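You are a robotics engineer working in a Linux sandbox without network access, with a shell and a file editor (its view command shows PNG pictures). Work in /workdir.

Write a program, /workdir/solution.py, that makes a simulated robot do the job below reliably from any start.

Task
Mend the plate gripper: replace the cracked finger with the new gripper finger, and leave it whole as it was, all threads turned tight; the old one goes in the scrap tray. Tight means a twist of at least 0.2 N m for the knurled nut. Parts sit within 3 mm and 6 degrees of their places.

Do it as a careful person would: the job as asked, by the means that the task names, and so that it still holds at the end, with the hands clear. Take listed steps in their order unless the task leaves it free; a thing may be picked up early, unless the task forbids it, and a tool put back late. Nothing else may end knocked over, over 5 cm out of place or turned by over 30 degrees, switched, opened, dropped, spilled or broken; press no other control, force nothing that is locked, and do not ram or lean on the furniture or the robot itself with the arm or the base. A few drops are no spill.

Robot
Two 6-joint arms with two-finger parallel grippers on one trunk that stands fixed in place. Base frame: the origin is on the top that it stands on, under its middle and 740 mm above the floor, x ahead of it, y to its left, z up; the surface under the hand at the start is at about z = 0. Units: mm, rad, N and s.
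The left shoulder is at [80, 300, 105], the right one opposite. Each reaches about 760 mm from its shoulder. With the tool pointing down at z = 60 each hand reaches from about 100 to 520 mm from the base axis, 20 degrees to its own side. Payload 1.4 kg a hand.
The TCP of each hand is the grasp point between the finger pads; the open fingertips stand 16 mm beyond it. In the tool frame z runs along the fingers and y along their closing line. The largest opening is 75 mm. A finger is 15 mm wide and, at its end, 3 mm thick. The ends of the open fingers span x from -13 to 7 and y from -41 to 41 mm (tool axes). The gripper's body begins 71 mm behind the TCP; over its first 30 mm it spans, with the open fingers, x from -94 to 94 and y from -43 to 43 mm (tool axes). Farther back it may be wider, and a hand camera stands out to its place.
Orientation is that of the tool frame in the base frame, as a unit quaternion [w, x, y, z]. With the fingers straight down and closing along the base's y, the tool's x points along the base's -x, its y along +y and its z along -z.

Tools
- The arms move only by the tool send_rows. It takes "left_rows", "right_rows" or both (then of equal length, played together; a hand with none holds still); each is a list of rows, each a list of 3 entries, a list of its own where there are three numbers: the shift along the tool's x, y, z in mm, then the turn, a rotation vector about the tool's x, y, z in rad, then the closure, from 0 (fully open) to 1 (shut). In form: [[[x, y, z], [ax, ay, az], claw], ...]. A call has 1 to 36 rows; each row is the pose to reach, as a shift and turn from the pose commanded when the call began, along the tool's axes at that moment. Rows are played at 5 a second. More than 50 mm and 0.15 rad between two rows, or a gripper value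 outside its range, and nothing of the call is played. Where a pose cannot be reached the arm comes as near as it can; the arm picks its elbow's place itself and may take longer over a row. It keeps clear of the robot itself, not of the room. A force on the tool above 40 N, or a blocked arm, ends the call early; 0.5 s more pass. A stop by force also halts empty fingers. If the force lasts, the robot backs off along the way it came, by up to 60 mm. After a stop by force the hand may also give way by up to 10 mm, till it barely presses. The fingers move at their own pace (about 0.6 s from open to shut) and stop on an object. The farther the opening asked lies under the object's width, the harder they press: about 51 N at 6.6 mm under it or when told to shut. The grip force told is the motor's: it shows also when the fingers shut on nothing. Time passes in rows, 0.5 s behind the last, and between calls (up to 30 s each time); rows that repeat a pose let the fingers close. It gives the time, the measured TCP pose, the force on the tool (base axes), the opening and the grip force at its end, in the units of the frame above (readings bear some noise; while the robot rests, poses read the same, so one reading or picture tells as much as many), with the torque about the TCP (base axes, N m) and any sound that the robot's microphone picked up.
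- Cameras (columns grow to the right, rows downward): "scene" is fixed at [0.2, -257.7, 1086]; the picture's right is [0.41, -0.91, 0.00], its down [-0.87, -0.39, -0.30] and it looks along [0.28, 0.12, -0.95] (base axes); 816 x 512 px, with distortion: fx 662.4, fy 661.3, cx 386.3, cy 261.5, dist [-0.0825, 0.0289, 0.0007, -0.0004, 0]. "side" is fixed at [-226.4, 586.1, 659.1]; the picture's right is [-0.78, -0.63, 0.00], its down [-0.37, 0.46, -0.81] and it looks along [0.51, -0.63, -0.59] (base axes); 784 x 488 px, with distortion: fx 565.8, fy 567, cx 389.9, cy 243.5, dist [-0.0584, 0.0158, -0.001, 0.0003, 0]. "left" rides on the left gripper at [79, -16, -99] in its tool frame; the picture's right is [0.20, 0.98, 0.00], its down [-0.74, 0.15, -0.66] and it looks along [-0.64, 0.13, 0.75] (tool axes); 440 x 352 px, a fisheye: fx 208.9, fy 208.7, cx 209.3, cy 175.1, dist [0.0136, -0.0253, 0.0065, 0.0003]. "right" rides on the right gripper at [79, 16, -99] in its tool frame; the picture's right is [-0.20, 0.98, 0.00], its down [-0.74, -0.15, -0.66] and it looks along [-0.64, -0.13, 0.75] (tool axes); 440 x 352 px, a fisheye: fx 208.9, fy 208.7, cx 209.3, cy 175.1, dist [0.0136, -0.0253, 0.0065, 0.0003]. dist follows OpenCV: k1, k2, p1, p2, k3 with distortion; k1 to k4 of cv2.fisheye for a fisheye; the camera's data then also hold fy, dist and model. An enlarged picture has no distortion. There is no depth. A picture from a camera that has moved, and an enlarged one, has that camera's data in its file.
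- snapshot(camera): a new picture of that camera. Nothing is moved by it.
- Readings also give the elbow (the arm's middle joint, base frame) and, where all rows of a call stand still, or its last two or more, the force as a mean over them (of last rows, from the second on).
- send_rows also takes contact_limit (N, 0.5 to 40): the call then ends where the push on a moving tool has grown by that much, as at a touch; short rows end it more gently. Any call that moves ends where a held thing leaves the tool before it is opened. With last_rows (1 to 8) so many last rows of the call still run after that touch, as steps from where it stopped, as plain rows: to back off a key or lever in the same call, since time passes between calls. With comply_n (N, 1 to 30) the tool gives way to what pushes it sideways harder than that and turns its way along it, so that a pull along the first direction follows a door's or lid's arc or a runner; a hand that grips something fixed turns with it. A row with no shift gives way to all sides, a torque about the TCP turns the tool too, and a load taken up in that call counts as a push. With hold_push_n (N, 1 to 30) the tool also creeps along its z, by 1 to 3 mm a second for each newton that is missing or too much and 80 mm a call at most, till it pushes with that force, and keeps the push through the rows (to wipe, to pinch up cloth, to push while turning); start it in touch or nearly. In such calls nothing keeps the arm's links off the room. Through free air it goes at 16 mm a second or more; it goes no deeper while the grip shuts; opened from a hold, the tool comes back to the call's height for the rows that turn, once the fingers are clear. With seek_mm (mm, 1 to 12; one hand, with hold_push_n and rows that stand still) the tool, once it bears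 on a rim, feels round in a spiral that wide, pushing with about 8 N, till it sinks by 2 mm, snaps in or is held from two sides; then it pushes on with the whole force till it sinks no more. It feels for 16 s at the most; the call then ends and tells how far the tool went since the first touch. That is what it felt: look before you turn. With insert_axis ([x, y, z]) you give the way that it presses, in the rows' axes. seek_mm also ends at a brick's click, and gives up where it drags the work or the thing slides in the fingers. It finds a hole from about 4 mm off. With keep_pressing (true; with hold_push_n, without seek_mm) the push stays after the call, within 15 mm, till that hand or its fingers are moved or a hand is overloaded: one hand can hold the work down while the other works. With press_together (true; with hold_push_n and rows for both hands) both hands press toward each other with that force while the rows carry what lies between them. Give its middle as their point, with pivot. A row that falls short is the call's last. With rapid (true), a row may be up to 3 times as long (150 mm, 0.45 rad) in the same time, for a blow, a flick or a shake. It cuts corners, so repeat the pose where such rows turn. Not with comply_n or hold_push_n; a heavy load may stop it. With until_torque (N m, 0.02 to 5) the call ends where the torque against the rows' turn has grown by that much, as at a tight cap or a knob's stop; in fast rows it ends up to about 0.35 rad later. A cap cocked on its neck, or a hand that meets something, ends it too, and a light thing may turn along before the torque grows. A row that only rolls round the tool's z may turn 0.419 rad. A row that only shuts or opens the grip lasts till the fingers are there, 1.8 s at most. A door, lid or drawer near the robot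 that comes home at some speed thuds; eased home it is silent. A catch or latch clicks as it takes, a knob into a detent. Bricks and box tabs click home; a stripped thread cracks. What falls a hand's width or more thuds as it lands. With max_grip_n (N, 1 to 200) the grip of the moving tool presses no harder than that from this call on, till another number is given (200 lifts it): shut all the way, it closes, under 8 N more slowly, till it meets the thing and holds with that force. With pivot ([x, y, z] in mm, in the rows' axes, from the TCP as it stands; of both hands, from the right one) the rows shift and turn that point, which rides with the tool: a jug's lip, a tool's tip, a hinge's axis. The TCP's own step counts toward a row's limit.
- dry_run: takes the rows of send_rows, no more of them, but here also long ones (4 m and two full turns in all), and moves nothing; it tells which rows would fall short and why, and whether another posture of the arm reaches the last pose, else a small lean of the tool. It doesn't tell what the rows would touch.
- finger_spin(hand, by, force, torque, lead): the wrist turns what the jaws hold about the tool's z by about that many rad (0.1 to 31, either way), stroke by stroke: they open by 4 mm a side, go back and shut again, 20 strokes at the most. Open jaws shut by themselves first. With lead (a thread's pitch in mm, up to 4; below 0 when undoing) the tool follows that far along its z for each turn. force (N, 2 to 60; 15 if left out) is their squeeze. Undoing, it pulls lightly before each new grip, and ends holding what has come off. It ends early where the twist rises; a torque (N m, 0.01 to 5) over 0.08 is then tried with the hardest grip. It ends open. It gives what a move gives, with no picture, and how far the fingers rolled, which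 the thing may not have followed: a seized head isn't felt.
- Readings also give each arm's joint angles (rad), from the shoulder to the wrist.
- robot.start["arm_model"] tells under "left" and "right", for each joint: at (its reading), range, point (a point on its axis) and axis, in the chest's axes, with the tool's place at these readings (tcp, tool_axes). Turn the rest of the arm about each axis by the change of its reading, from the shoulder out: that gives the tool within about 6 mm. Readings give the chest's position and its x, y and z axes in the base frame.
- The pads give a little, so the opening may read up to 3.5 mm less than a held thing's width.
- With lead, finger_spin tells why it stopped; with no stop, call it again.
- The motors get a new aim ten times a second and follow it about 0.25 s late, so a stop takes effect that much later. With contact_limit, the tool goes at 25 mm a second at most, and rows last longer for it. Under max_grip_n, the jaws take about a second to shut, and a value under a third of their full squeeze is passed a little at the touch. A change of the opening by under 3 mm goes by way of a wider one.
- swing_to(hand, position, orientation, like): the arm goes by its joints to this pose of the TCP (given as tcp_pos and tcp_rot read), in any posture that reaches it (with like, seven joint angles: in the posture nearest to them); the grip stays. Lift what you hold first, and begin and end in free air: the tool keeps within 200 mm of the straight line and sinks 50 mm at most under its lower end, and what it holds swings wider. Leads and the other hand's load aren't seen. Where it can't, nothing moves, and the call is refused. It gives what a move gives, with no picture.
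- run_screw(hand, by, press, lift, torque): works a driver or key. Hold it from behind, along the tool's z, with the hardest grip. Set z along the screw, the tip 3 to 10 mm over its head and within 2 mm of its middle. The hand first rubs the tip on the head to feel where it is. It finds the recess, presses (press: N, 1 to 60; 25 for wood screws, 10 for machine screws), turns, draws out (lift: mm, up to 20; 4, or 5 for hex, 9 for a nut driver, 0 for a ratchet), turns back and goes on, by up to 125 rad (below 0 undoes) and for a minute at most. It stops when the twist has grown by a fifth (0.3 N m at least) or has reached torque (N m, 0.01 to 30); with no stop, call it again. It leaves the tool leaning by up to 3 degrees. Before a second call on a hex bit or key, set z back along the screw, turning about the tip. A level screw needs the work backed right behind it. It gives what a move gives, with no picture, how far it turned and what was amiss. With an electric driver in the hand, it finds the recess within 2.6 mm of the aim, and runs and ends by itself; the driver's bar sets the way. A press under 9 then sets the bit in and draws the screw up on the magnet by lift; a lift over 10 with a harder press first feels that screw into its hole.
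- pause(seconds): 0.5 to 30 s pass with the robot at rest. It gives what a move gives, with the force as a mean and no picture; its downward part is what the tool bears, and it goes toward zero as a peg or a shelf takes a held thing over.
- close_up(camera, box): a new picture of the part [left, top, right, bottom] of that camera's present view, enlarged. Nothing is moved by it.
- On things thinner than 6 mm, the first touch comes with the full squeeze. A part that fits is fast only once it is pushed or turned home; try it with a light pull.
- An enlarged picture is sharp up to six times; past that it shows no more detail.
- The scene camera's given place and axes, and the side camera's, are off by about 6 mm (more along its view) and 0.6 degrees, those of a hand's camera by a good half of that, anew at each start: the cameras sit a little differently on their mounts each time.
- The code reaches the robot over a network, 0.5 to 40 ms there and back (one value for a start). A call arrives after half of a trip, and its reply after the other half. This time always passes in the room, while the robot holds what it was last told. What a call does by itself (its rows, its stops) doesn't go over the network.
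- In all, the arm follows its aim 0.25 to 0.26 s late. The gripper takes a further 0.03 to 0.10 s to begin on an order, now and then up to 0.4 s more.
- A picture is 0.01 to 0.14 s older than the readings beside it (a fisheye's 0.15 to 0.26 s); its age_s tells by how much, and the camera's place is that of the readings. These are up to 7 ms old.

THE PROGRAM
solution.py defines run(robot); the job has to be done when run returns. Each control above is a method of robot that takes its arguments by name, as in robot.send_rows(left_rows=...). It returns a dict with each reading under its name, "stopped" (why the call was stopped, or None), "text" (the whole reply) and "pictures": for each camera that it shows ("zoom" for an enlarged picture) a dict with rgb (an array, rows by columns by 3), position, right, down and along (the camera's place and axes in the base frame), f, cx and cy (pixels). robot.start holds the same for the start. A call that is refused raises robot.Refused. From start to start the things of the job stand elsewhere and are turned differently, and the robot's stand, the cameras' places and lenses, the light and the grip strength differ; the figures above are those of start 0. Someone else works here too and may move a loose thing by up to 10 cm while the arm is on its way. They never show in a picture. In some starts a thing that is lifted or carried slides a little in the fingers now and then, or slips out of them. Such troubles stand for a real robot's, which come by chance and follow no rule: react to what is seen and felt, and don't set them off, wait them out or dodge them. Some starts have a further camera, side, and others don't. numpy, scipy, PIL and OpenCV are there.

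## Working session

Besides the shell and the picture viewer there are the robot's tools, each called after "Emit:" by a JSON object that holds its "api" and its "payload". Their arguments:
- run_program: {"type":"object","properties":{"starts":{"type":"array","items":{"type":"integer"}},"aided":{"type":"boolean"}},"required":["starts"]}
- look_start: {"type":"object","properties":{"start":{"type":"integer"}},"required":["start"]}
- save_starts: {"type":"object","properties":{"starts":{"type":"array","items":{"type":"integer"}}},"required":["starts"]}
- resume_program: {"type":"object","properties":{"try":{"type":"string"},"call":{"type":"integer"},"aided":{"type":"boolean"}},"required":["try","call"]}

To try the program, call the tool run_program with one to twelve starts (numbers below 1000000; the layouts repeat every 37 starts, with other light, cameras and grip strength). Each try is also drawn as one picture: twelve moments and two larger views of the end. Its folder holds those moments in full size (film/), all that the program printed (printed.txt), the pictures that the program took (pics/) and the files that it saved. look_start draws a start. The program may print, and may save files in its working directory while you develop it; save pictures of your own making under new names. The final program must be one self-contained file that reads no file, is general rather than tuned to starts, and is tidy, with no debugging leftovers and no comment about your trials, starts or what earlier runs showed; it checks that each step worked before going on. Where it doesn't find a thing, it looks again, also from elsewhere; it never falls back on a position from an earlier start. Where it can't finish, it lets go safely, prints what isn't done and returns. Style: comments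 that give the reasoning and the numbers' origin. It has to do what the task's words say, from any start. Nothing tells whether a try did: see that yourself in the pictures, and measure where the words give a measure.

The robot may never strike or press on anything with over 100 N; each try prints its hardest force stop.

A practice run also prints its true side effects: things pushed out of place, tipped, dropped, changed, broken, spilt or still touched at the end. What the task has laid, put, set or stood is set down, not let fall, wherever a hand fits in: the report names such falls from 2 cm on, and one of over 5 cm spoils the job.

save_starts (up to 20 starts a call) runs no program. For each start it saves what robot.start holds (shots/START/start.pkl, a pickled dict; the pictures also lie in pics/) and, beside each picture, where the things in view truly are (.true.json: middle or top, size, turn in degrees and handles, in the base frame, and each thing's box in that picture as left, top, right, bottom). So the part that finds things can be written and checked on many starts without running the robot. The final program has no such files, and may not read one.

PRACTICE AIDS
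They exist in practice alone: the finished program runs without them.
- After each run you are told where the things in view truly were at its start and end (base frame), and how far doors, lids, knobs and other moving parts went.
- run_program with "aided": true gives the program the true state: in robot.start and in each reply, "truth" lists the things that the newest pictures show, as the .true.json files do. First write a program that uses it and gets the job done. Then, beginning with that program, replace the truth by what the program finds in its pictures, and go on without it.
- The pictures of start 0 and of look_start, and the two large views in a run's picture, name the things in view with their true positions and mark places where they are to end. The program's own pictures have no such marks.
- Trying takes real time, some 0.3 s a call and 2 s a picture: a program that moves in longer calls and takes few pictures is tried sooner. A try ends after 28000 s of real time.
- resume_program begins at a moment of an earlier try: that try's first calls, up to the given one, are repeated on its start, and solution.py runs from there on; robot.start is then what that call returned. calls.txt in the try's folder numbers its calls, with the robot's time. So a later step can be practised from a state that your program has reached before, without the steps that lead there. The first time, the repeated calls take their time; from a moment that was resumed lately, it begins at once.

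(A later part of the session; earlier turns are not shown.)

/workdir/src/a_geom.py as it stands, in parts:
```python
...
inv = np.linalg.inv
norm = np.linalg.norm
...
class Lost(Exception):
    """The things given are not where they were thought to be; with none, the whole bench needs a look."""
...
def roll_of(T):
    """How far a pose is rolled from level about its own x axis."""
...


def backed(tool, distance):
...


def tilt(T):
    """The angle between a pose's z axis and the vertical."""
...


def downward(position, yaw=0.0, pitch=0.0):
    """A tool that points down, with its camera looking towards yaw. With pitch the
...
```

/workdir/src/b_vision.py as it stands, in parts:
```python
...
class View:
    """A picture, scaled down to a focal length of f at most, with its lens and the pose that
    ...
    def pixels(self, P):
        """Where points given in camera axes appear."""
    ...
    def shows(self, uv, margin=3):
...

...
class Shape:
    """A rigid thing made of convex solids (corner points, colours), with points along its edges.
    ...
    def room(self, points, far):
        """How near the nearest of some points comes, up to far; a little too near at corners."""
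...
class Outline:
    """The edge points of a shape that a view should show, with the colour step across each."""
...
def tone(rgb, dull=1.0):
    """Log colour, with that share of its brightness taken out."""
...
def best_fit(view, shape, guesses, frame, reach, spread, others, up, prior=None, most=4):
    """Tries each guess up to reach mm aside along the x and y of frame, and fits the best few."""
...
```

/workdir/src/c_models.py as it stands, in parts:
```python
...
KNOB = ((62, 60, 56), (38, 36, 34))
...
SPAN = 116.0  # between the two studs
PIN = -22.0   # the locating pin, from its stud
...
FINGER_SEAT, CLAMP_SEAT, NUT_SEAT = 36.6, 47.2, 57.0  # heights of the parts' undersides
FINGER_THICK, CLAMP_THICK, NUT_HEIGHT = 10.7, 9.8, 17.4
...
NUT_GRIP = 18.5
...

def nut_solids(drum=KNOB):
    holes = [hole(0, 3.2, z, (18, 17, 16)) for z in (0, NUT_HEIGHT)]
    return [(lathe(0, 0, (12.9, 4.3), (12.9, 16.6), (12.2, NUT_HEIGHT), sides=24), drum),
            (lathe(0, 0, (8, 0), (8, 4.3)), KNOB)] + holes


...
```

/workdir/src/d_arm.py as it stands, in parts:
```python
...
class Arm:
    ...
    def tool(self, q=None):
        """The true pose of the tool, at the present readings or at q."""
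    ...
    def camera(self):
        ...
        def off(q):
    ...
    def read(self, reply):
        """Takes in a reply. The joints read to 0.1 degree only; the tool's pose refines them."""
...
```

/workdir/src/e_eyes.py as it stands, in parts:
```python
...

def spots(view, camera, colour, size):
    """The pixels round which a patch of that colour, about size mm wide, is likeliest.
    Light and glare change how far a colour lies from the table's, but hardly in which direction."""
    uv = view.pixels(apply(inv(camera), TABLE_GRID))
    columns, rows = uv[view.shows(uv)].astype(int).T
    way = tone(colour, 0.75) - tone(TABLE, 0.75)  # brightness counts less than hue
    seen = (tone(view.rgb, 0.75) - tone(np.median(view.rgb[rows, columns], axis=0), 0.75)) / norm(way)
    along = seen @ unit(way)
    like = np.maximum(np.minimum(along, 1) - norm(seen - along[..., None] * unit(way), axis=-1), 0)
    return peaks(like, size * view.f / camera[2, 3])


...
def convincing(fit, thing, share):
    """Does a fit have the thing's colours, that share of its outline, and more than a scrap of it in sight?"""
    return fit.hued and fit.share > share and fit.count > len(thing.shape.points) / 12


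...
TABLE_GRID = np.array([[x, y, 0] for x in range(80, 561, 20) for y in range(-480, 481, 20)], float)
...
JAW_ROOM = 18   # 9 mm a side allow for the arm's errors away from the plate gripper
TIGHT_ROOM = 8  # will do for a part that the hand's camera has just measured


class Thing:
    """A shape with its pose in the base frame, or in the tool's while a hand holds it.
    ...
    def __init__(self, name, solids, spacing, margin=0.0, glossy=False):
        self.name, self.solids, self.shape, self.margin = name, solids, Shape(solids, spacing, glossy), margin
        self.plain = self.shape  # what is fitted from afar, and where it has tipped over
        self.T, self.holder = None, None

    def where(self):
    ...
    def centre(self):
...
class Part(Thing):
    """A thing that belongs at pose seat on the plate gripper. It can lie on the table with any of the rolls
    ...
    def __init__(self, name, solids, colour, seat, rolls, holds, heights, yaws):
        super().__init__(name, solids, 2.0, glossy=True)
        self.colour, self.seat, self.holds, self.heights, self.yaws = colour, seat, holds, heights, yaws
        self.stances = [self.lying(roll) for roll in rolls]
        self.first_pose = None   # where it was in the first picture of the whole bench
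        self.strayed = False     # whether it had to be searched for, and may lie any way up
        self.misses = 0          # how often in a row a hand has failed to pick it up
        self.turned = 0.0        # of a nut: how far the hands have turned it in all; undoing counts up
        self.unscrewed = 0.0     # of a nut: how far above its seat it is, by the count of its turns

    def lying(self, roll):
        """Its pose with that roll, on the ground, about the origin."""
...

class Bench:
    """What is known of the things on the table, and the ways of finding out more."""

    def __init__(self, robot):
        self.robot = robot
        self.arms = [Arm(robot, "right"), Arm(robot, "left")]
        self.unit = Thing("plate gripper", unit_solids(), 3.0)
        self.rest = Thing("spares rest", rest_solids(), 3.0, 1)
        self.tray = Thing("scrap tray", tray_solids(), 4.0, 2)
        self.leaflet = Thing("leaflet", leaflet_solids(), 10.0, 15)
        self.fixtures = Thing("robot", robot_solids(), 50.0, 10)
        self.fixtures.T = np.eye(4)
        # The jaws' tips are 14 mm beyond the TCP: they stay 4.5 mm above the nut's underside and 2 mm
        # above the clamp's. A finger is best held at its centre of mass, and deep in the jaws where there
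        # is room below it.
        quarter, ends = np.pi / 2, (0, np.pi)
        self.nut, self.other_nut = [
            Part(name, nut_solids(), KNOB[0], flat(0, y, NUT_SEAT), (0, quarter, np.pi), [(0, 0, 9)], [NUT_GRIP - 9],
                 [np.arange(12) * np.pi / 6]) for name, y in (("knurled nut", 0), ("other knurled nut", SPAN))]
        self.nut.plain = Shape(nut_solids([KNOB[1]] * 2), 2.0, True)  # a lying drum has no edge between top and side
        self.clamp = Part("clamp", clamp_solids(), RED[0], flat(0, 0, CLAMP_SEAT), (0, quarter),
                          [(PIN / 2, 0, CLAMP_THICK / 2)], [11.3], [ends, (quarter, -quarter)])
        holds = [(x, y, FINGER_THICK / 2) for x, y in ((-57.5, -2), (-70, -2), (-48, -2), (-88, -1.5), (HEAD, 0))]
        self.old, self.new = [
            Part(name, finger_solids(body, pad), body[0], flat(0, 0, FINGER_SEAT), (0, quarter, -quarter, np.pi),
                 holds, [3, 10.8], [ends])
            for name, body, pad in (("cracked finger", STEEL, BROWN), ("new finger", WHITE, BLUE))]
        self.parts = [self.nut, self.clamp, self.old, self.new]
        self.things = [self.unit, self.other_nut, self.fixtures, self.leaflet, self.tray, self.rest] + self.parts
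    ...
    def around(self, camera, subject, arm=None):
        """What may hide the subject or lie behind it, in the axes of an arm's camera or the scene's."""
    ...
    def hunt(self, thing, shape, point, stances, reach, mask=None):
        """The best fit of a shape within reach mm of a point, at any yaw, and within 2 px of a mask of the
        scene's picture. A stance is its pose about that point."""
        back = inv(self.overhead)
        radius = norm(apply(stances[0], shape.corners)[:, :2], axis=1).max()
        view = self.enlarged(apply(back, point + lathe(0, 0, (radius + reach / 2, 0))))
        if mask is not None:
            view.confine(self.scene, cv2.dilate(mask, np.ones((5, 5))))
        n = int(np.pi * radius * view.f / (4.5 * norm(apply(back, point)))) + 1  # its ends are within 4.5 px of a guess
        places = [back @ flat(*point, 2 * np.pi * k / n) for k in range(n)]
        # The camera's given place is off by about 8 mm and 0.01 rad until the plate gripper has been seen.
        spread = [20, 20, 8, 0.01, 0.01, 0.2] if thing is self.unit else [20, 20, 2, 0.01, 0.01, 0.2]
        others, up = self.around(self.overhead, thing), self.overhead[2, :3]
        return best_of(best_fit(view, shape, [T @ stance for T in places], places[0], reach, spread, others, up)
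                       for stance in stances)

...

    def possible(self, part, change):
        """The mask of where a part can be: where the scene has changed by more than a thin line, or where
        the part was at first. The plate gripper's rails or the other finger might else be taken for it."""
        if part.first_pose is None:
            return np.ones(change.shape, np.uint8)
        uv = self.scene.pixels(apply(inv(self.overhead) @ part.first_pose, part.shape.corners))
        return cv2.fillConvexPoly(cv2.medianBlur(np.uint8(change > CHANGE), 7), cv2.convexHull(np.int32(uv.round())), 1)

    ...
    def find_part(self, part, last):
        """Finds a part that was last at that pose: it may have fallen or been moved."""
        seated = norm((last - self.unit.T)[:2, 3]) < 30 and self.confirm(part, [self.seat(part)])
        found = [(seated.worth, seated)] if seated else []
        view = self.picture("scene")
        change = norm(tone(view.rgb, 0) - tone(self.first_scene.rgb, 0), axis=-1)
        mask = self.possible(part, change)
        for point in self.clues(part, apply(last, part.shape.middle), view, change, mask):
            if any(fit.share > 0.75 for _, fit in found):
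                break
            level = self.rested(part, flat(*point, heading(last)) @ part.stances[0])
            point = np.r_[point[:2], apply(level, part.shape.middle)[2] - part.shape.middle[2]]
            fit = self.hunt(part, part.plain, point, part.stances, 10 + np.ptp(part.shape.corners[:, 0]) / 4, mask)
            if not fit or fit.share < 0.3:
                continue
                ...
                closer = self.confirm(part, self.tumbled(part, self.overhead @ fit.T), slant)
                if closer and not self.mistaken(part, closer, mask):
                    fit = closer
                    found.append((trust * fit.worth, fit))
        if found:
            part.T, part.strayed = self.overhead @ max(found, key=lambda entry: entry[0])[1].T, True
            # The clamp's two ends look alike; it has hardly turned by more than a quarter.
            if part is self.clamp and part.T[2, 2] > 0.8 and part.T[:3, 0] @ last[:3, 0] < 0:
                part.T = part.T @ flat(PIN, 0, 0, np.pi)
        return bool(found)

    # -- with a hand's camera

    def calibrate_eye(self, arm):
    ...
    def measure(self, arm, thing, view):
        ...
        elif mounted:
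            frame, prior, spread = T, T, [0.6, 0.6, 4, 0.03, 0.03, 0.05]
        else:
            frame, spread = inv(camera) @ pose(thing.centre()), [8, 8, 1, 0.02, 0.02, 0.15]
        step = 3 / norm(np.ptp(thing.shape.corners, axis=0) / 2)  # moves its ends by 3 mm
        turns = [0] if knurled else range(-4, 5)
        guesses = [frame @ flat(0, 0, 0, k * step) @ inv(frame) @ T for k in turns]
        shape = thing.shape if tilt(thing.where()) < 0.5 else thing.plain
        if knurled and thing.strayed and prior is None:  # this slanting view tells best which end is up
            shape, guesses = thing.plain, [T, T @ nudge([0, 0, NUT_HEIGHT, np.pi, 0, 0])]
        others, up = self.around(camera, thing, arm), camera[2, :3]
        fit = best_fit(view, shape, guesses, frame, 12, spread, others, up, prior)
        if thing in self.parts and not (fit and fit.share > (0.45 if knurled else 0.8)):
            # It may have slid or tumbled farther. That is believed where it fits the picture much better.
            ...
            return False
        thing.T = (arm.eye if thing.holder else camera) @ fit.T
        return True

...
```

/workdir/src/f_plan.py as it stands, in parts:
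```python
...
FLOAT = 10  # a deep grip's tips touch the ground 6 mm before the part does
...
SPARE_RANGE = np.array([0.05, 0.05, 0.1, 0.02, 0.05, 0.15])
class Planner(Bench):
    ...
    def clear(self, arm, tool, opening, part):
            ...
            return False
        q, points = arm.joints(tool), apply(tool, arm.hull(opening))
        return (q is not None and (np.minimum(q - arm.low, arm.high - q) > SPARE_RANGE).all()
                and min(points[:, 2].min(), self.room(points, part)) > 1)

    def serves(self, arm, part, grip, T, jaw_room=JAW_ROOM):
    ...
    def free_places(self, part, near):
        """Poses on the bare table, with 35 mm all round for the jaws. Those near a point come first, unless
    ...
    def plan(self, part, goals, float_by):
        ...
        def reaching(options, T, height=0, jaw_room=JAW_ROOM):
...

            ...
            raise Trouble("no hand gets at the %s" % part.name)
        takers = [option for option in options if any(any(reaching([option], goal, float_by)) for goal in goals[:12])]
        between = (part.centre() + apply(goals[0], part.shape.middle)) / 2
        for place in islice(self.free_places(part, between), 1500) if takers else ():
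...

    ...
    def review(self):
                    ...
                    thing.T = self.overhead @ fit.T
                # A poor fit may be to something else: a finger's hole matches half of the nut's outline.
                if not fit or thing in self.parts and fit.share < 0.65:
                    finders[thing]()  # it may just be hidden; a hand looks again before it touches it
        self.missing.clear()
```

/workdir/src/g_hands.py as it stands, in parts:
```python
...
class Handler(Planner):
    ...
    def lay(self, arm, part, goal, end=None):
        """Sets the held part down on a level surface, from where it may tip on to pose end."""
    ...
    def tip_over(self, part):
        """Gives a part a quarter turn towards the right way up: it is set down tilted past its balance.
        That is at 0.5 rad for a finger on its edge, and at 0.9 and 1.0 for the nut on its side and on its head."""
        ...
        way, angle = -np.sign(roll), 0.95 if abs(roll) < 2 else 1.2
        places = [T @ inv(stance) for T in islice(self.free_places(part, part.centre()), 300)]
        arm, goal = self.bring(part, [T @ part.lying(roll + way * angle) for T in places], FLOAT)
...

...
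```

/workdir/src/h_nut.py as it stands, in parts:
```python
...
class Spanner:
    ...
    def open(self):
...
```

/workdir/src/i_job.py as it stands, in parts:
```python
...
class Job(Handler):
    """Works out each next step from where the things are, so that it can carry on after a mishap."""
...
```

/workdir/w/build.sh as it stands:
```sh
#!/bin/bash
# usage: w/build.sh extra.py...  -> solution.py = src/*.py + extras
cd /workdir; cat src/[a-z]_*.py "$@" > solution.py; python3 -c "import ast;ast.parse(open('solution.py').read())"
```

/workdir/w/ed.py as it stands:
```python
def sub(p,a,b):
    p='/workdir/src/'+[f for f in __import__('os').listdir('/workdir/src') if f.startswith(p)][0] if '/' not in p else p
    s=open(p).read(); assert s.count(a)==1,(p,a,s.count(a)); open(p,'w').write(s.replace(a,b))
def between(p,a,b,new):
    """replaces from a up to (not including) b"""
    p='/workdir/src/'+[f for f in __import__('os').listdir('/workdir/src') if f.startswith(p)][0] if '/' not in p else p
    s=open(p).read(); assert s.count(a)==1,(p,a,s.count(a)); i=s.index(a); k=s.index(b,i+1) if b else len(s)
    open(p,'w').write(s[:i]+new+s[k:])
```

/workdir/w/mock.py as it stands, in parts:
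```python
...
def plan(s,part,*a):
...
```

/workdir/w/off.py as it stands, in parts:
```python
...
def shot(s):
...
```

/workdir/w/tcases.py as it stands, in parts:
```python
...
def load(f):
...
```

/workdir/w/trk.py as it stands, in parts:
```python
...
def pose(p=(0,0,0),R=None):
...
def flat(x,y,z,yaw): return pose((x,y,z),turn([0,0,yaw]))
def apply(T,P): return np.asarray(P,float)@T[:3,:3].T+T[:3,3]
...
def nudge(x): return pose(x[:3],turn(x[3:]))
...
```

View /workdir/w/a.png

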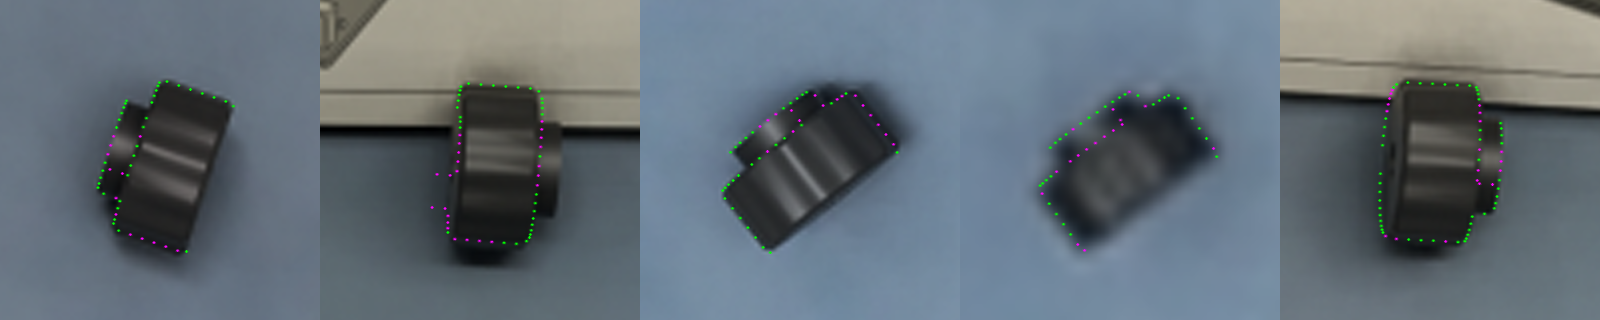

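```bash
cd /workdir && cat > w/t71.py <<'E'
import sys
exec(open('/workdir/w/off.py').read())
class R: Refused=RuntimeError; start=shot(0)
j=Job(R); nut=j.nut; rows=[]; ims=[]
one=Shape([(c,[KNOB[0]]*2 if k<2 else col) for k,(c,col) in enumerate(nut_solids())],2.0,True); seen=set()
for c in pickle.load(open(sys.argv[1],'rb')):
    if not c['truth']: continue
    tr=c['truth'][0]; W=dict(c['things']); key=(c['run'],tuple(tr['centre']))
    for t in j.things:
        if t.name in W and t is not j.fixtures: t.T=W[t.name]
    if 15<tr['tilt']<165 or key in seen or tilt(nut.T)>0.3 or norm((nut.centre()-tr['centre']))>22: continue
    seen.add(key)
    arm=j.arms[c['side']=='left']; tool,arm.eye,arm.opening=c['arm']; camera=tool@arm.eye
    F=nudge([0,0,NUT_HEIGHT,np.pi,0,0])
    if (nut.T[2,2]>0)!=(tr['tilt']<90): nut.T=nut.T@F
    T=inv(camera)@nut.T; view=View(c['pic'],apply(T,nut.shape.corners)[:,2].mean()/0.5)
    frame,spread=inv(camera)@pose(nut.centre()),[8,8,1,.02,.02,.15]; others,up=j.around(camera,nut,arm),camera[2,:3]
    fs=[best_fit(view,sh,[G],frame,12,spread,others,up) for sh in (nut.plain,one) for G in (T,T@F)]
    if all(fs): print(c['run'].split('/')[-2][-4:],tr['tilt'],' '.join('%.2f/%d'%(f.share,f.count) for f in fs),'ratios %.1f %.1f'%(fs[0].worth/fs[1].worth,fs[2].worth/fs[3].worth))
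E
python3 w/t71.py w/nut_059.pkl; grep -n "plan knurled\|spares rest\|tip_over" runs/059_start1050/trace.txt | sed 's/array//g; s/  */ /g' | head -20 | cut -c1-150
```

```text
1030 167 0.42/50 0.59/52 0.41/35 0.59/52 ratios 0.4 0.2
1030 180 0.76/94 0.57/53 0.82/75 0.57/53 ratios 4.2 4.1
1030 180 0.88/99 0.47/46 0.90/86 0.41/40 ratios 13.6 22.7
1030 180 0.85/105 0.54/51 0.84/77 0.54/51 ratios 7.8 5.5
1039 0 0.73/63 0.49/57 0.73/63 0.66/56 ratios 3.8 1.5
1039 180 0.72/78 0.49/38 0.66/53 0.49/38 ratios 6.5 3.5
1039 180 0.80/94 0.58/53 0.77/66 0.58/53 ratios 4.7 2.9
1039 180 0.69/85 0.62/57 0.71/65 0.62/57 ratios 2.0 1.7
1043 180 0.80/94 0.51/44 0.80/68 0.51/44 ratios 8.1 5.9
1043 180 0.85/105 0.41/38 0.85/78 0.38/35 ratios 23.8 24.7
1043 180 0.52/62 0.46/39 0.60/51 0.46/39 ratios 2.3 2.9
1047 0 0.78/66 0.45/53 0.78/66 0.62/53 ratios 6.4 2.5
1047 7 0.74/68 0.40/50 0.74/68 0.55/51 ratios 8.4 3.2
1047 0 0.59/54 0.43/52 0.59/54 0.58/52 ratios 2.8 1.1
1047 180 0.79/98 0.51/48 0.73/67 0.51/48 ratios 7.6 4.0
1047 0 0.84/81 0.53/61 0.84/81 0.62/60 ratios 5.3 3.4
1047 180 0.79/98 0.54/50 0.82/75 0.54/50 ratios 6.0 5.1
1047 180 0.74/87 0.51/43 0.81/69 0.51/43 ratios 6.4 6.6
1050 180 0.76/85 0.57/54 0.77/76 0.57/54 ratios 3.6 3.4
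1050 180 0.83/95 0.63/61 0.92/88 0.63/61 ratios 3.5 4.5
1050 180 0.82/98 0.46/40 0.82/71 0.48/41 ratios 14.1 8.7
1053 180 0.85/106 0.42/39 0.80/74 0.42/39 ratios 22.3 13.0
1053 180 0.88/106 0.50/43 0.84/73 0.50/43 ratios 13.6 8.0
1053 180 0.84/100 0.54/50 0.84/72 0.54/50 ratios 7.4 5.3
1053 0 0.78/66 0.48/56 0.78/66 0.66/56 ratios 5.0 1.9
1053 180 0.78/91 0.59/51 0.81/69 0.59/51 ratios 4.0 3.5
1053 180 0.86/101 0.58/53 0.93/79 0.58/53 ratios 6.4 6.3
1053 180 0.83/99 0.52/45 0.86/74 0.52/45 ratios 8.8 7.3
1053 180 0.87/103 0.61/53 0.90/77 0.61/53 ratios 5.7 4.6
1053 180 0.88/104 0.44/38 0.85/72 0.43/37 ratios 22.5 15.4
1053 180 0.91/108 0.48/42 0.87/76 0.48/42 ratios 17.1 10.7
34: plan knurled nut 10.00: ('right', 'final', ([ 340., -240., 0.]), -166, 'grip', ([-0.1, 0.5, 17.4, -1.9, -2.5, -0. ]))
42: fit020 [113] confirm spares rest 0.91/153 d [-0.1 0. -1.3] [-0. 0.2 0. ]
52:> tip_over knurled nut t=221.2
57: fit031 [121] confirm spares rest 0.89/150 d [ 0.2 -0.1 -0.7] [-0. 0. -0.]
60:> tip_over knurled nut t=221.2
65: fit036 [126] confirm spares rest 0.89/150 d [-0.2 0.1 0.7] [ 0. 0. -0.]
68:> tip_over knurled nut t=221.2
77: fit043 [144] confirm spares rest 0.89/150 d [ 0.2 -0.1 -0.7] [-0. -0. 0.]
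84:> tip_over knurled nut t=250.0
85: plan knurled nut 10.00: ('right', 'final', ([ 334., -293., 18.]), 39, 'grip', ([ 0. , 0. , -0.5, -0.4, 0. , -3.1]))
107: fit060 [181] confirm spares rest 0.84/141 d [-3.6 5.2 0.7] [ 0. -0.1 2. ]
114:> tip_over knurled nut t=306.4
115: plan knurled nut 10.00: ('right', 'final', ([ 334., -314., 18.]), 45, 'grip', ([ 0. , 0. , -0.5, -0. , 0. , -3.1]))
139: fit078 [224] confirm spares rest 0.90/150 d [-0. 0. 0.1] [0. 0. 0.]
184: plan knurled nut 10.00: ('right', 'final', ([ 320., -240., 0.]), 179, 'grip', ([ 0. , 0. , 18.5, -2.7, 1.6, 0. ]))
196: fit128 [264] confirm spares rest 0.88/144 d [-0. 0. 0.] [ 0.1 -0.1 0. ]
258: plan knurled nut 10.00: ('right', 'final', ([ 320., -240., 0.]), -1, 'grip', ([ 0. , 0. , 18.5, 0. , 3.1, 0. ]))
276: fit199 [314] confirm spares rest 0.91/139 d [ 0. -0. -0.1] [-0.1 0.1 -0. ]
343: fit259 [358] confirm spares rest 0.89/140 d [-0. 0. 0.] [-0. 0. -0.]
346: plan knurled nut 10.00: ('right', 'final', ([ 320., -240., 0.]), 0, 'grip', ([ 0. , 0. , 18.5, 0. , 3.1, 0. ]))
```

```bash
cd /workdir && cat > w/t75.py <<'E'
exec(open('/workdir/w/off.py').read())
s=Shape(nut_solids()[:1],2.0)
import collections
print(collections.Counter(zip(np.round(norm(s.points[:,:2],axis=1),1).tolist(),s.points[:,2].round(1).tolist())))
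print(len(s.planes[0]))
v=View(dict(f=1600,rgb=np.zeros((200,200,3),np.uint8),cx=100,cy=100,right=[1,0,0],down=[0,1,0],along=[0,0,1],position=[0,0,0]))
s=Shape(nut_solids([KNOB[1]]*2),2.0)
for a in np.radians([60,70,80,85,88,90,92,95,100,110]):
    T=pose([0,0,1100])@nudge([0,0,0,a,0,0]); o=Outline(v,s,T,[],np.array([0,0,-1.]))
    print(round(np.degrees(a)),sorted(collections.Counter(o.points[:,2].round(1).tolist()).items()))
E
python3 w/t75.py
```

```text
Counter({(12.8, 4.3): 48, (12.8, 16.6): 48, (12.1, 17.4): 48, (12.9, 15.6): 24, (12.9, 13.5): 24, (12.9, 11.5): 24, (12.9, 9.4): 24, (12.9, 7.4): 24, (12.9, 5.3): 24, (12.6, 17.0): 23, (12.5, 17.0): 1})
50
60 [(0.0, 52), (1.1, 2), (3.2, 2), (4.3, 22), (5.3, 2), (7.4, 2), (9.4, 2), (11.5, 2), (13.5, 2), (15.6, 2), (16.6, 8), (17.0, 4), (17.4, 16)]
70 [(0.0, 56), (1.1, 2), (3.2, 2), (4.3, 22), (5.3, 2), (7.4, 2), (9.4, 2), (11.5, 2), (13.5, 2), (15.6, 2), (16.6, 6), (17.0, 2), (17.4, 16)]
80 [(0.0, 16), (1.1, 4), (3.2, 2), (4.3, 18), (5.3, 2), (7.4, 2), (9.4, 2), (11.5, 2), (13.5, 2), (15.6, 2), (17.0, 2), (17.4, 20)]
85 [(0.0, 20), (1.1, 4), (3.2, 4), (4.3, 18), (5.3, 2), (7.4, 2), (9.4, 2), (11.5, 2), (13.5, 2), (15.6, 2), (17.4, 20)]
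88 [(1.1, 4), (3.2, 4), (5.3, 2), (7.4, 2), (9.4, 2), (11.5, 2), (13.5, 2), (15.6, 2), (17.0, 2), (17.4, 20)]
90 [(0.0, 12), (1.1, 4), (3.2, 4), (4.3, 10), (5.3, 2), (7.4, 2), (9.4, 2), (11.5, 2), (13.5, 2), (15.6, 2), (17.0, 2), (17.4, 20)]
92 [(0.0, 12), (1.1, 4), (3.2, 4), (4.3, 16), (5.3, 2), (7.4, 2), (9.4, 2), (11.5, 2), (13.5, 2), (15.6, 2), (17.0, 2)]
95 [(0.0, 12), (1.1, 4), (3.2, 4), (4.3, 16), (5.3, 2), (7.4, 2), (9.4, 2), (11.5, 2), (13.5, 2), (15.6, 2), (17.0, 2), (17.4, 18)]
100 [(0.0, 16), (1.1, 4), (4.3, 16), (5.3, 2), (7.4, 2), (9.4, 2), (11.5, 2), (13.5, 2), (15.6, 2), (17.0, 2), (17.4, 20)]
110 [(0.0, 14), (1.1, 2), (4.3, 20), (5.3, 2), (7.4, 2), (9.4, 2), (11.5, 2), (13.5, 2), (15.6, 2), (16.6, 4), (17.0, 2), (17.4, 52)]
```

```bash
cd /workdir && cat > w/e1.py <<'E'
exec(open('/workdir/w/ed.py').read())
sub('c_','def nut_solids(drum=KNOB):','def nut_solids(colours=KNOB):')
sub('c_','sides=24), drum),','sides=24), colours),')
sub('c_','(8, 4.3)), KNOB)] + holes','(8, 4.3)), colours)] + holes')
sub('e_','''        self.nut.plain = Shape(nut_solids([KNOB[1]] * 2), 2.0, True)  # a lying drum has no edge between top and side
''','''        self.nut.plain = Shape(nut_solids([KNOB[1]] * 2), 2.0, True)  # a lying drum's top has no edge
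''')
between('e_','def spots(','    way = tone','''def table_colour(view, camera):
    uv = view.pixels(apply(inv(camera), TABLE_GRID))
    columns, rows = uv[view.shows(uv)].astype(int).T
    return np.median(view.rgb[rows, columns], axis=0)


def spots(view, camera, colour, size):
    """The pixels round which a patch of that colour, about size mm wide, is likeliest.
    Light and glare change how far a colour lies from the table's, but hardly in which direction."""
''')
sub('e_','tone(np.median(view.rgb[rows, columns], axis=0), 0.75)','tone(table_colour(view, camera), 0.75)')
sub('e_','''    return fit.hued and fit.share > share and fit.count > len(thing.shape.points) / 12
''','''    scrap = min(len(thing.shape.points) / 12, np.ptp(thing.shape.corners[:, 0]))  # a round thing shows few of its edges
    return fit.hued and fit.share > share and fit.count > scrap
''')
sub('e_','''    def possible(self, part, change):''','''    def possible(self, part, view, change):''')
sub('e_','''        uv = self.scene.pixels(apply(inv(self.overhead) @ part.first_pose''','''        if part is self.nut:  # even in glare it is darker than the table, unlike a finger's head with its hole
            change = change * (view.rgb.sum(-1) < table_colour(view, self.overhead).sum())
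        uv = self.scene.pixels(apply(inv(self.overhead) @ part.first_pose''')
sub('e_','mask = self.possible(part, change)','mask = self.possible(part, view, change)')
sub('e_','''        n = int(np.pi * radius * view.f / (4.5 * norm(apply(back, point)))) + 1  # its ends are within 4.5 px of a guess
''','''        # One of the guesses has its ends within 4.5 px, and its edges' direction within 0.1 rad.
        n = max(int(np.pi * radius * view.f / (4.5 * norm(apply(back, point)))) + 1, 32)
''')
E
python3 w/e1.py; sed -i 's/for sh in (nut.plain,one)/for sh in (nut.shape,nut.plain)/' w/t71.py; python3 w/t71.py w/nut_059.pkl | awk '{print $1,$2,$3,$5,$8,$9}' | paste - - -
cat > w/allnut.sh <<'E'
cd /workdir; (python3 w/tcases.py '059_start10[35]0' nut > w/o1.txt;  python3 w/tcases.py '059_start1047' nut > w/o3.txt; python3 w/tcases.py '058_start10[23]' nut > w/o4.txt) & python3 w/tcases.py '059_start10[345][39]' nut > w/o2.txt; python3 w/tcases.py '058_start10[45][03]' nut > w/o5.txt; wait; cat w/o[1-5].txt | sed 's/05._start//; s/knu //; s/\.0//g; s/was .*True \(\[[^]]*\]\) \[[^]]*\]//; s/was  False False//; s/[(),]//g'
E
bash w/allnut.sh
```

```text
1030 167 0.44/55 0.41/35 0.7 0.2	1030 180 0.83/106 0.82/75 19.1 4.1	1030 180 0.78/107 0.90/86 14.3 12.6
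1030 180 0.85/110 0.84/77 6.4 5.5	1039 0 0.66/66 0.73/63 3.1 1.5	1039 180 0.59/70 0.66/53 3.0 3.5
1039 180 0.81/101 0.77/66 53.9 2.9	1039 180 0.71/89 0.71/65 6.1 1.7	1043 180 0.73/90 0.80/68 22.8 5.9
1043 180 0.79/99 0.85/78 23.2 17.8	1043 180 0.65/71 0.60/51 1.5 2.9	1047 0 0.66/65 0.78/66 5.3 2.5
1047 7 0.68/70 0.74/68 6.2 3.4	1047 0 0.57/58 0.59/54 2.8 1.1	1047 180 0.80/104 0.73/67 10.1 4.0
1047 0 0.74/82 0.84/81 5.5 3.7	1047 180 0.82/106 0.82/75 12.2 5.1	1047 180 0.85/104 0.81/69 8.6 6.6
1050 180 0.70/101 0.77/76 3.9 3.4	1050 180 0.73/100 0.92/88 4.1 4.5	1050 180 0.78/99 0.82/71 10.8 9.9
1053 180 0.76/97 0.80/74 28.1 13.0	1053 180 0.81/104 0.84/73 8.4 8.0	1053 180 0.85/106 0.84/72 11.3 5.3
1053 0 0.69/68 0.78/66 4.0 1.9	1053 180 0.85/104 0.81/69 13.5 3.5	1053 180 0.83/103 0.93/79 14.8 6.3
1053 180 0.80/101 0.86/74 15.2 7.3	1053 180 0.78/97 0.90/77 34.7 4.6	1053 180 0.77/92 0.85/72 23.5 13.8
1053 180 0.82/104 0.87/76 13.9 10.7		
1030 [320 -121 9] 179 0 ['0.55/42'] 20s |  [326 -136 11] -26 167
1030 [399 -189 9] -86 180 ['0.84/74'] 2s |  [408 -203 9] -60 180
1030 [406 -165 9] 168 -180 ['0.92/72'] 2s |  [415 -179 9] -110 180
1030 [401 -183 9] -47 180 ['0.86/72'] 2s |  [410 -197 9] -115 180
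1030 [296 -121 13] -64 90 ['0.81/82'] 3s |  [304 -135 13] -64 90
1030 [304 -181 13] -89 90 ['0.81/69'] 2s |  [313 -195 14] -89 90
1030 [305 -188 13] 33 90 ['0.88/29'] 2s |  [313 -202 14] 33 90
1030 False [] 23s |  [313 -202 14] 33 90
1050 [386 -232 9] 22 -180 ['0.87/74'] 3s |  [392 -239 9] -120 180
1050 [365 -240 9] -21 -180 ['0.89/76'] 2s |  [370 -246 9] -119 180
1050 [348 -315 9] -135 180 ['0.87/74'] 2s |  [353 -321 9] -38 180
1050 False [] 20s |  [404 -263 13] 180 90
1039 [439 263 9] 0 180 ['0.80/61'] 2s |  [446 264 9] 93 0
1039 [494 180 9] 79 180 ['0.82/59'] 5s |  [501 181 9] 91 0
1039 [434 215 9] 45 0 ['0.78/58'] 3s |  [440 216 9] 73 180
1039 [455 222 9] 158 0 ['0.78/59'] 1s |  [461 223 9] 75 180
1039 [476 229 9] 56 0 ['0.76/56'] 1s |  [483 231 9] 74 180
1039 False [] 19s |  [366 -277 14] 84 90
1039 [380 -276 13] 86 90 ['0.81/29'] 2s |  [388 -275 14] 86 90
1039 [380 -276 13] 86 90 ['0.81/29'] 2s |  [388 -275 14] 86 90
1043 [298 -129 9] 11 -180 ['0.66/46'] 20s |  [314 -126 9] -89 180
1043 [321 -119 9] -10 0 ['0.74/50'] 21s |  [338 -114 9] -89 180
1043 [302 -348 9] -36 -180 ['0.72/58'] 15s |  [318 -340 13] -1 156
1043 [217 -348 9] 180 180 ['0.74/58'] 16s |  [234 -346 9] -6 180
1043 False [] 14s |  [-15 -454 14] -173 90
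1043 False [] 15s |  [-15 -454 14] -173 90
1053 [332 -247 9] 159 -180 ['0.85/73'] 3s |  [348 -240 9] -44 180
1053 [371 -329 9] 13 -180 ['0.85/73'] 2s |  [387 -322 9] -55 180
1053 [398 -288 9] 92 -180 ['0.91/77'] 3s |  [414 -280 9] -135 180
1053 [332 -296 9] 40 -180 ['0.86/75'] 3s |  [348 -289 9] -134 180
1053 [346 -283 9] -136 0 ['0.71/61'] 22s |  [361 -276 9] 157 0
1053 [374 -320 9] -170 180 ['0.94/72'] 3s |  [389 -313 9] -57 180
1053 [396 -301 9] 19 -180 ['0.84/77'] 1s |  [411 -294 9] -52 180
1053 [399 -307 9] -101 180 ['0.83/76'] 2s |  [415 -300 9] 79 180
1053 [391 -271 9] 42 -180 ['0.82/75'] 2s |  [407 -264 9] 79 180
1053 [391 -291 9] -87 180 ['0.90/77'] 2s |  [407 -284 9] -95 180
1053 False [] 21s |  [318 8 65] -90 0
1047 [256 -95 9] -23 0 ['0.74/63'] 20s |  [254 -96 9] 82 0
1047 [341 -50 9] 122 0 ['0.90/71'] 6s |  [339 -50 9] -31 7
1047 [341 -53 9] 156 0 ['0.75/64'] 2s |  [339 -54 9] -30 0
1047 [328 -63 9] -94 180 ['0.87/80'] 3s |  [326 -64 9] 63 180
1047 [206 -83 13] 169 90 ['0.87/59'] 5s |  [203 -84 14] 170 90
1047 [226 -156 9] -175 180 ['0.86/79'] 3s |  [224 -158 9] 104 180
1047 [263 -140 9] -105 180 ['0.92/80'] 1s |  [261 -141 9] 112 180
1047 [205 -197 9] -160 180 ['0.85/74'] 3s |  [203 -198 9] 117 180
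1047 [227 -196 9] 142 180 ['0.86/75'] 1s |  [225 -198 9] 118 179
1047 [-33 -517 13] 51 90 ['0.59/55'] 19s |  [268 108 65] -90 0
1047 False [] 20s |  [268 108 65] -90 0
1024 [486 -315 13] 167 90 ['0.75/43'] 18s |  [476 -313 14] 166 90
1024 [486 -315 13] 167 90 ['0.75/43'] 4s |  [476 -313 14] 166 90
1024 [486 -315 13] 167 90 ['0.77/44'] 4s |  [476 -313 14] 166 90
1030 [452 -127 9] 24 -180 ['0.79/70'] 24s |  [460 -141 9] 107 180
1030 [452 -127 9] 24 -180 ['0.78/69'] 2s |  [460 -141 9] 107 180
1039 [526 172 9] -168 -180 ['0.77/57'] 16s |  [534 173 11] 20 168
1043 [224 -89 13] 148 90 ['0.81/43'] 8s |  [240 -86 14] -32 90
1043 [224 -89 13] 148 90 ['0.83/44'] 8s |  [240 -86 14] -32 90
1043 [224 -89 13] 147 90 ['0.81/43'] 8s |  [240 -86 14] -32 90
1050 [354 -330 9] 147 0 ['0.73/62'] 20s |  [359 -336 9] 130 0
1053 [296 -172 9] 173 -180 ['0.75/69'] 16s |  [311 -165 9] 3 180
```

```bash
cd /workdir && rm -f runs/059_*/log.pkl; cat > w/e1.py <<'E'
exec(open('/workdir/w/ed.py').read())
sub('e_','''        if knurled and thing.strayed and prior is None:  # this slanting view tells best which end is up
            shape, guesses = thing.plain, [T, T @ nudge([0, 0, NUT_HEIGHT, np.pi, 0, 0])]
''','''        if knurled and thing.strayed and prior is None:
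            guesses.append(T @ UPTURNED)
''')
sub('e_','''        thing.T = (arm.eye if thing.holder else camera) @ fit.T
''','''        thing.T, thing.strayed = (arm.eye if thing.holder else camera) @ fit.T, False
''')
sub('e_','''        self.strayed = False     # whether it had to be searched for, and may lie any way up
''','')
sub('e_','''        self.T, self.holder = None, None
''','''        self.strayed = False     # whether it had to be searched for, and no hand's camera has seen it since
        self.T, self.holder = None, None
''')
sub('e_','''                part.T = part.T @ flat(PIN, 0, 0, np.pi)
''','''                part.T = part.T @ flat(PIN, 0, 0, np.pi)
            # From above, so do the nut's. It counts as upright till a hand's camera has seen it aslant.
            if part is self.nut and part.T[2, 2] < -0.8:
                part.T = part.T @ UPTURNED
''')
sub('e_','''TIGHT_ROOM = 8  # will do for a part that the hand's camera has just measured
''','''TIGHT_ROOM = 8  # will do for a part that the hand's camera has just measured
STEEPEST = 0.72  # a tool that leans so far keeps its body 9 mm above the table that the nut lies on
UPTURNED = nudge([0, 0, NUT_HEIGHT, np.pi, 0, 0])  # the nut on its head
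''')
sub('e_','''        self.turned = 0.0        # of a nut: how far the hands have turned it in all; undoing counts up
        self.unscrewed = 0.0     # of a nut: how far above its seat it is, by the count of its turns
''','')
sub('e_','''class Bench:''','''class Nut(Part):
    """A knurled nut, on the stud that is y mm from the side to be mended."""

    def __init__(self, name, y):
        super().__init__(name, nut_solids(), KNOB[0], flat(0, y, NUT_SEAT), (0, np.pi / 2, np.pi), [(0, 0, 9)],
                         [NUT_GRIP - 9], [np.arange(12) * np.pi / 6])
        self.plain = Shape(nut_solids([KNOB[1]] * 2), 2.0, glossy=True)  # a lying drum's top has no edge
        self.turned = 0.0     # how far the hands have turned it in all; undoing counts up
        self.unscrewed = 0.0  # how far above its seat it is, by the count of its turns

    def grips(self):
        """The last ones lean so far that the hand can give it a quarter turn on the table, by leaning the other way."""
        middle = nudge([*self.holds[0], -roll_of(self.stance()), 0, 0])
        return super().grips() + [[backed(middle @ downward((0, 0, 1), yaw, lean), 11) for yaw in self.yaws[0]]
                                  for lean in (STEEPEST, -STEEPEST)]


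class Bench:''')
between('e_','        self.nut, self.other_nut = [','        self.clamp = Part(','''        self.nut, self.other_nut = Nut("knurled nut", 0), Nut("other knurled nut", SPAN)
''')
sub('f_','''                # A poor fit may be to something else: a finger's hole matches half of the nut's outline.
                if not fit or thing in self.parts and fit.share < 0.65:
''','''                if not fit or thing in (self.clamp, self.old, self.new) and fit.share < 0.65:  # they fit to 0.75 or more
''')
sub('f_','''        return (q is not None and (np.minimum(q - arm.low, arm.high - q) > SPARE_RANGE).all()
                and min(points[:, 2].min(), self.room(points, part)) > 1)
''','''        sway = 30 * (tilt(tool) - 0.25)  # of its body: the arm's errors were learnt with the tool nearly upright
        return (q is not None and (np.minimum(q - arm.low, arm.high - q) > SPARE_RANGE).all()
                and min(points[:, 2].min(), self.room(points, part)) > 1
                and (sway < 1 or self.room(apply(tool, arm.body), part) > sway))
''')
between('g_','''        """Gives a part a quarter turn''','        places = [T @ inv(stance)','''        """Gives a part a quarter turn towards the right way up: it is set down tilted past its balance, which is at
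        0.5 rad for a finger on its edge. The nut would wobble and roll away, so it is set down almost level."""
        roll, stance = roll_of(part.stance()), part.stance()
        way, angle = -np.sign(roll), 2 * STEEPEST if part is self.nut else 0.95
''')
E
python3 w/e1.py; cat w/mock.py | head -60; cat > w/t76.py <<'E'
import sys; sys.argv=sys.argv[:1]
exec(open('/workdir/w/tcases.py').read())
for n in ('1030','1039','1043','1047','1050','1053'):
    d,r,j=load(f'/workdir/w/cases/059_start{n}.pkl'); nut=j.nut
    P=next(j.free_places(nut,nut.centre()))
    for st,yaw in ((2,0),(2,1),(1,0),(1,1.5),(1,3),(1,4.5)):
        nut.T=flat(*P[:2,3],0,yaw)@nut.stances[st]; t=time.time(); out=[]
        def bring(part,goals,fl):
            a,g,goal,fin=j.plan(part,goals,fl); tool=goal@g
            out.append('%s %s at %s lean %.2f'%(a.side[0],'final' if fin else 'RELAY',goal[:2,3].round(),np.arcsin(tool[2,0]))); raise Lost()
        j.bring=bring
        try: j.tip_over(nut)
        except Lost: pass
        except Trouble as e: out.append(str(e))
        print(n,P[:2,3],st,yaw,out[0],'%.0fs'%(time.time()-t),flush=True)
E
timeout 500 python3 w/t76.py
```

```text
# kinematic mock: planning only
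exec(open('/workdir/w/off.py').read())
import time
def truths(s):
    d={}
    for c in ('scene','side','left','right'):
        try: L=json.load(open(f'/workdir/shots/{s}/pics/000_{c}.true.json'))['things']
        except FileNotFoundError: continue
        for x in L:
            if 'centre' not in x: continue
            T=flat(*x['centre'][:2],0,np.radians(x['yaw']+90)); n=x['name']
            if n=='gripper finger':
                if x['centre'][2]>30: continue
                n='new finger'; T=T@flat(61.5,0,17)
            if n=='cracked finger': n='plate gripper'; T=T@flat(61,0,0)
            d[n]=T
    return d
LOG=[]
def follow(self,path,hold=1,**o):
    self.q=np.array(path[-1]); self.way=np.zeros(6)
def grip(self,o): self.opening=max(o,18 if o==0 else 0); self.claw=1-o/75
Arm.send=lambda *a,**k:None; Arm.follow=follow; Arm.grip=grip; Arm.relax=lambda s:None; Arm.settle=lambda *a:None
Bench.look=lambda s,a,t=None:True; Bench.calibrate_eye=lambda s,a:True; Bench.picture=lambda s,c:None
Planner.review=lambda s:None
SP=[None]; _i=Spanner.__init__
def _init(s,h,n): _i(s,h,n); SP[0]=s; LOG.append('%s:%s%.1f'%(n.name[:3],s.arm.side[0],s.high-s.low))
Spanner.__init__=_init
def _t(s,t,m): s.swing(s.low); s.nut.unscrewed=0; s.nut.T=s.seat; return t+.01
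Spanner.tighten=_t
def undo(s):
    s.approach(s.high,s.low); s.nut.unscrewed=6.2; s.arm.opening=25.8; s.swing(s.high,9); g=downward((0,0,NUT_GRIP),s.low); s.nut.T=s.arm.tool()@inv(g); s.handler.take(s.arm,s.nut,g)
Spanner.undo=undo
_p=Planner.plan
def plan(s,part,*a):
    r=_p(s,part,*a); g=r[1]; LOG.append('%s>%s%s%s%s'%(part.name[:3],r[0].side[0],'' if r[3] else '(relay)','' if tilt(g)<.05 else 'p%.1f'%tilt(g),'s' if 'fin' in part.name and g[2,3]>12 else '')); return r
Planner.plan=plan
def make(s,shift=None):
    class R: start=shot(s)
    j=Job(R()); d=truths(s)
    def setter(*ts):
        def f():
            for t in ts: t.T=d.get(t.name)
            return True
        return f
    j.find_unit=setter(j.unit); j.find_leaflet=setter(j.leaflet); j.find_tray=setter(j.tray); j.find_spare=setter(j.rest,j.new)
    return j,d
if __name__=='__main__':
  for s in map(int,sys.argv[1:]):
    LOG.clear(); j,d=make(s); t=time.time(); e='ok'
    try: j.work(); j.stand_down()
    except Trouble as x: e='TROUBLE '+str(x)
    except Exception as x: e='EXC '+repr(x)
    print(s,e,'%.0fs'%(time.time()-t),[round(a.bearing(a.tool()[:3,3]),1).item() for a in j.arms],' '.join(LOG),'' if len(d)>=7 else sorted(d),flush=True)
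1030 [340. -80.] 2 0 r final at [344. -88.] lean 0.72 11s
1030 [340. -80.] 2 1 r final at [340. -89.] lean -0.76 9s
1030 [340. -80.] 1 0 r final at [341. -81.] lean 0.72 11s
1030 [340. -80.] 1 1.5 r RELAY at [333. -75.] lean -0.00 15s
1030 [340. -80.] 1 3 r RELAY at [333. -75.] lean -0.00 11s
1030 [340. -80.] 1 4.5 r RELAY at [346. -74.] lean -0.00 12s
1039 [440. 260.] 2 0 no way was found to carry the knurled nut 7s
1039 [440. 260.] 2 1 no way was found to carry the knurled nut 5s
1039 [440. 260.] 1 0 no way was found to carry the knurled nut 7s
1039 [440. 260.] 1 1.5 no way was found to carry the knurled nut 5s
1039 [440. 260.] 1 3 no way was found to carry the knurled nut 7s
1039 [440. 260.] 1 4.5 no way was found to carry the knurled nut 6s
1043 [ 300. -100.] 2 0 r final at [ 300. -411.] lean 0.59 10s
1043 [ 300. -100.] 2 1 r final at [ 292. -364.] lean -0.76 9s
1043 [ 300. -100.] 1 0 r final at [ 300. -419.] lean 0.59 10s
1043 [ 300. -100.] 1 1.5 r RELAY at [ 301. -271.] lean -0.00 16s
1043 [ 300. -100.] 1 3 r RELAY at [ 301. -271.] lean -0.00 12s
1043 [ 300. -100.] 1 4.5 r RELAY at [ 322. -271.] lean -0.00 12s
1047 [ 260. -100.] 2 0 r final at [ 264. -108.] lean 0.72 15s
1047 [ 260. -100.] 2 1 r final at [ 255. -107.] lean -0.76 10s
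1047 [ 260. -100.] 1 0 r final at [ 261. -101.] lean 0.72 15s
1047 [ 260. -100.] 1 1.5 r RELAY at [253. -95.] lean -0.00 19s
1047 [ 260. -100.] 1 3 r RELAY at [268. -97.] lean -0.00 14s
1047 [ 260. -100.] 1 4.5 r RELAY at [268. -97.] lean -0.00 17s
1050 [ 340. -240.] 2 0 r final at [ 320. -269.] lean 0.59 9s
1050 [ 340. -240.] 2 1 r final at [ 312. -264.] lean -0.29 6s
1050 [ 340. -240.] 1 0 r final at [ 320. -261.] lean 0.59 9s
1050 [ 340. -240.] 1 1.5 r RELAY at [ 336. -232.] lean -0.00 5s
1050 [ 340. -240.] 1 3 r RELAY at [ 349. -241.] lean -0.00 7s
1050 [ 340. -240.] 1 4.5 r final at [ 340. -241.] lean 0.59 9s
1053 [ 360. -200.] 2 0 r final at [ 344. -312.] lean 0.59 10s
1053 [ 360. -200.] 2 1 r final at [ 360. -209.] lean -0.76 8s
1053 [ 360. -200.] 1 0 r final at [ 341. -339.] lean 0.59 12s
1053 [ 360. -200.] 1 1.5 r RELAY at [ 356. -192.] lean -0.00 10s
1053 [ 360. -200.] 1 3 r RELAY at [ 368. -197.] lean -0.00 9s
```

```bash
cd /workdir && cat > w/e1.py <<'E'
exec(open('/workdir/w/ed.py').read())
between('g_','''        way, angle = -np.sign(roll), 2 * STEEPEST''','        self.lay(arm, part, goal, goal @ inv(part.lying','''        way, (angle, float_by) = -np.sign(roll), (2 * STEEPEST, 0) if part is self.nut else (0.95, FLOAT)
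        # A leaning hand needs much room, so the places are picked from a wide area.
        places = [T @ inv(stance) for T in islice(self.free_places(part, part.centre()), 0, 2100, 7)]
        arm, goal = self.bring(part, [T @ part.lying(roll + way * angle) for T in places], float_by)
''')
E
python3 w/e1.py; sed -i "s/^for n in (.*):/for n in os.environ['N'].split():/; s/((2,0),(2,1),(1,0),(1,1.5),(1,3),(1,4.5))/((2,1),(1,0),(1,2),(1,4))/" w/t76.py; N="1039 1050" timeout 400 python3 w/t76.py > w/o1.txt & N="1043 1053" timeout 400 python3 w/t76.py; wait; cat w/o1.txt
```

```text
1043 [ 300. -100.] 2 1 r RELAY at [ 300. -100.] lean -0.00 11s
1043 [ 300. -100.] 1 0 r RELAY at [ 324. -272.] lean -0.00 13s
1043 [ 300. -100.] 1 2 r RELAY at [301. -91.] lean -0.00 12s
1043 [ 300. -100.] 1 4 r RELAY at [ 322. -271.] lean -0.00 15s
1053 [ 360. -200.] 2 1 r RELAY at [ 360. -200.] lean -0.00 13s
1053 [ 360. -200.] 1 0 r final at [ 380. -201.] lean 0.72 11s
1053 [ 360. -200.] 1 2 r RELAY at [ 361. -191.] lean -0.00 10s
1053 [ 360. -200.] 1 4 r RELAY at [ 366. -193.] lean -0.00 11s
1039 [440. 260.] 2 1 no way was found to carry the knurled nut 6s
1039 [440. 260.] 1 0 no way was found to carry the knurled nut 8s
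1039 [440. 260.] 1 2 no way was found to carry the knurled nut 7s
1039 [440. 260.] 1 4 no way was found to carry the knurled nut 8s
1050 [ 340. -240.] 2 1 r RELAY at [ 340. -260.] lean -0.00 10s
1050 [ 340. -240.] 1 0 r final at [ 320. -261.] lean 0.72 10s
1050 [ 340. -240.] 1 2 r RELAY at [ 341. -231.] lean -0.00 7s
1050 [ 340. -240.] 1 4 r RELAY at [ 348. -237.] lean -0.00 11s
```

```bash
cd /workdir && cat > w/e1.py <<'E'
exec(open('/workdir/w/ed.py').read())
sub('f_','''        takers = [option for option in options if any(any(reaching([option], goal, float_by)) for goal in goals[:12])]
''','''        some = goals[::len(goals) // 50 + 1]
        takers = [option for option in options if any(any(reaching([option], goal, float_by)) for goal in some)]
''')
E
python3 w/e1.py; N="1039" timeout 400 python3 w/t76.py > w/o1.txt & python3 w/mock.py 0 2 3 14 17; wait; cat w/o1.txt; w/build.sh w/devhook.py w/trace.py w/x40.py
```

```text
0 ok 7s [-1.4, 1.4] knu:r3.8 knu>r cla>r cra>l new>r cla>r knu>r knu:r3.8 oth:l2.7 
2 ok 7s [-1.4, 1.4] knu:r3.8 knu>r cla>r cra>l new>r cla>r knu>r knu:r3.8 oth:l2.8 
3 ok 11s [-1.4, -0.0] knu:l3.0 knu>l cla>lp0.3 cra>lp0.3 new>lp0.5 cla>lp0.3 knu>l knu:l3.0 oth:l2.7 
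14 ok 6s [-1.4, 1.4] knu:r3.9 knu>r cla>r cra>rp0.3 new>r cla>r knu>r knu:r3.9 oth:r3.8 
17 ok 7s [-1.4, 1.4] knu:r3.9 knu>r cla>r cra>lp0.3 new>r cla>r knu>r knu:r3.9 oth:r3.8 
1039 [440. 260.] 2 1 l RELAY at [340. -60.] lean -0.00 14s
1039 [440. 260.] 1 0 l RELAY at [344. -52.] lean -0.00 16s
1039 [440. 260.] 1 2 l RELAY at [461. 329.] lean -0.00 14s
1039 [440. 260.] 1 4 l RELAY at [348. -57.] lean -0.00 16s
```

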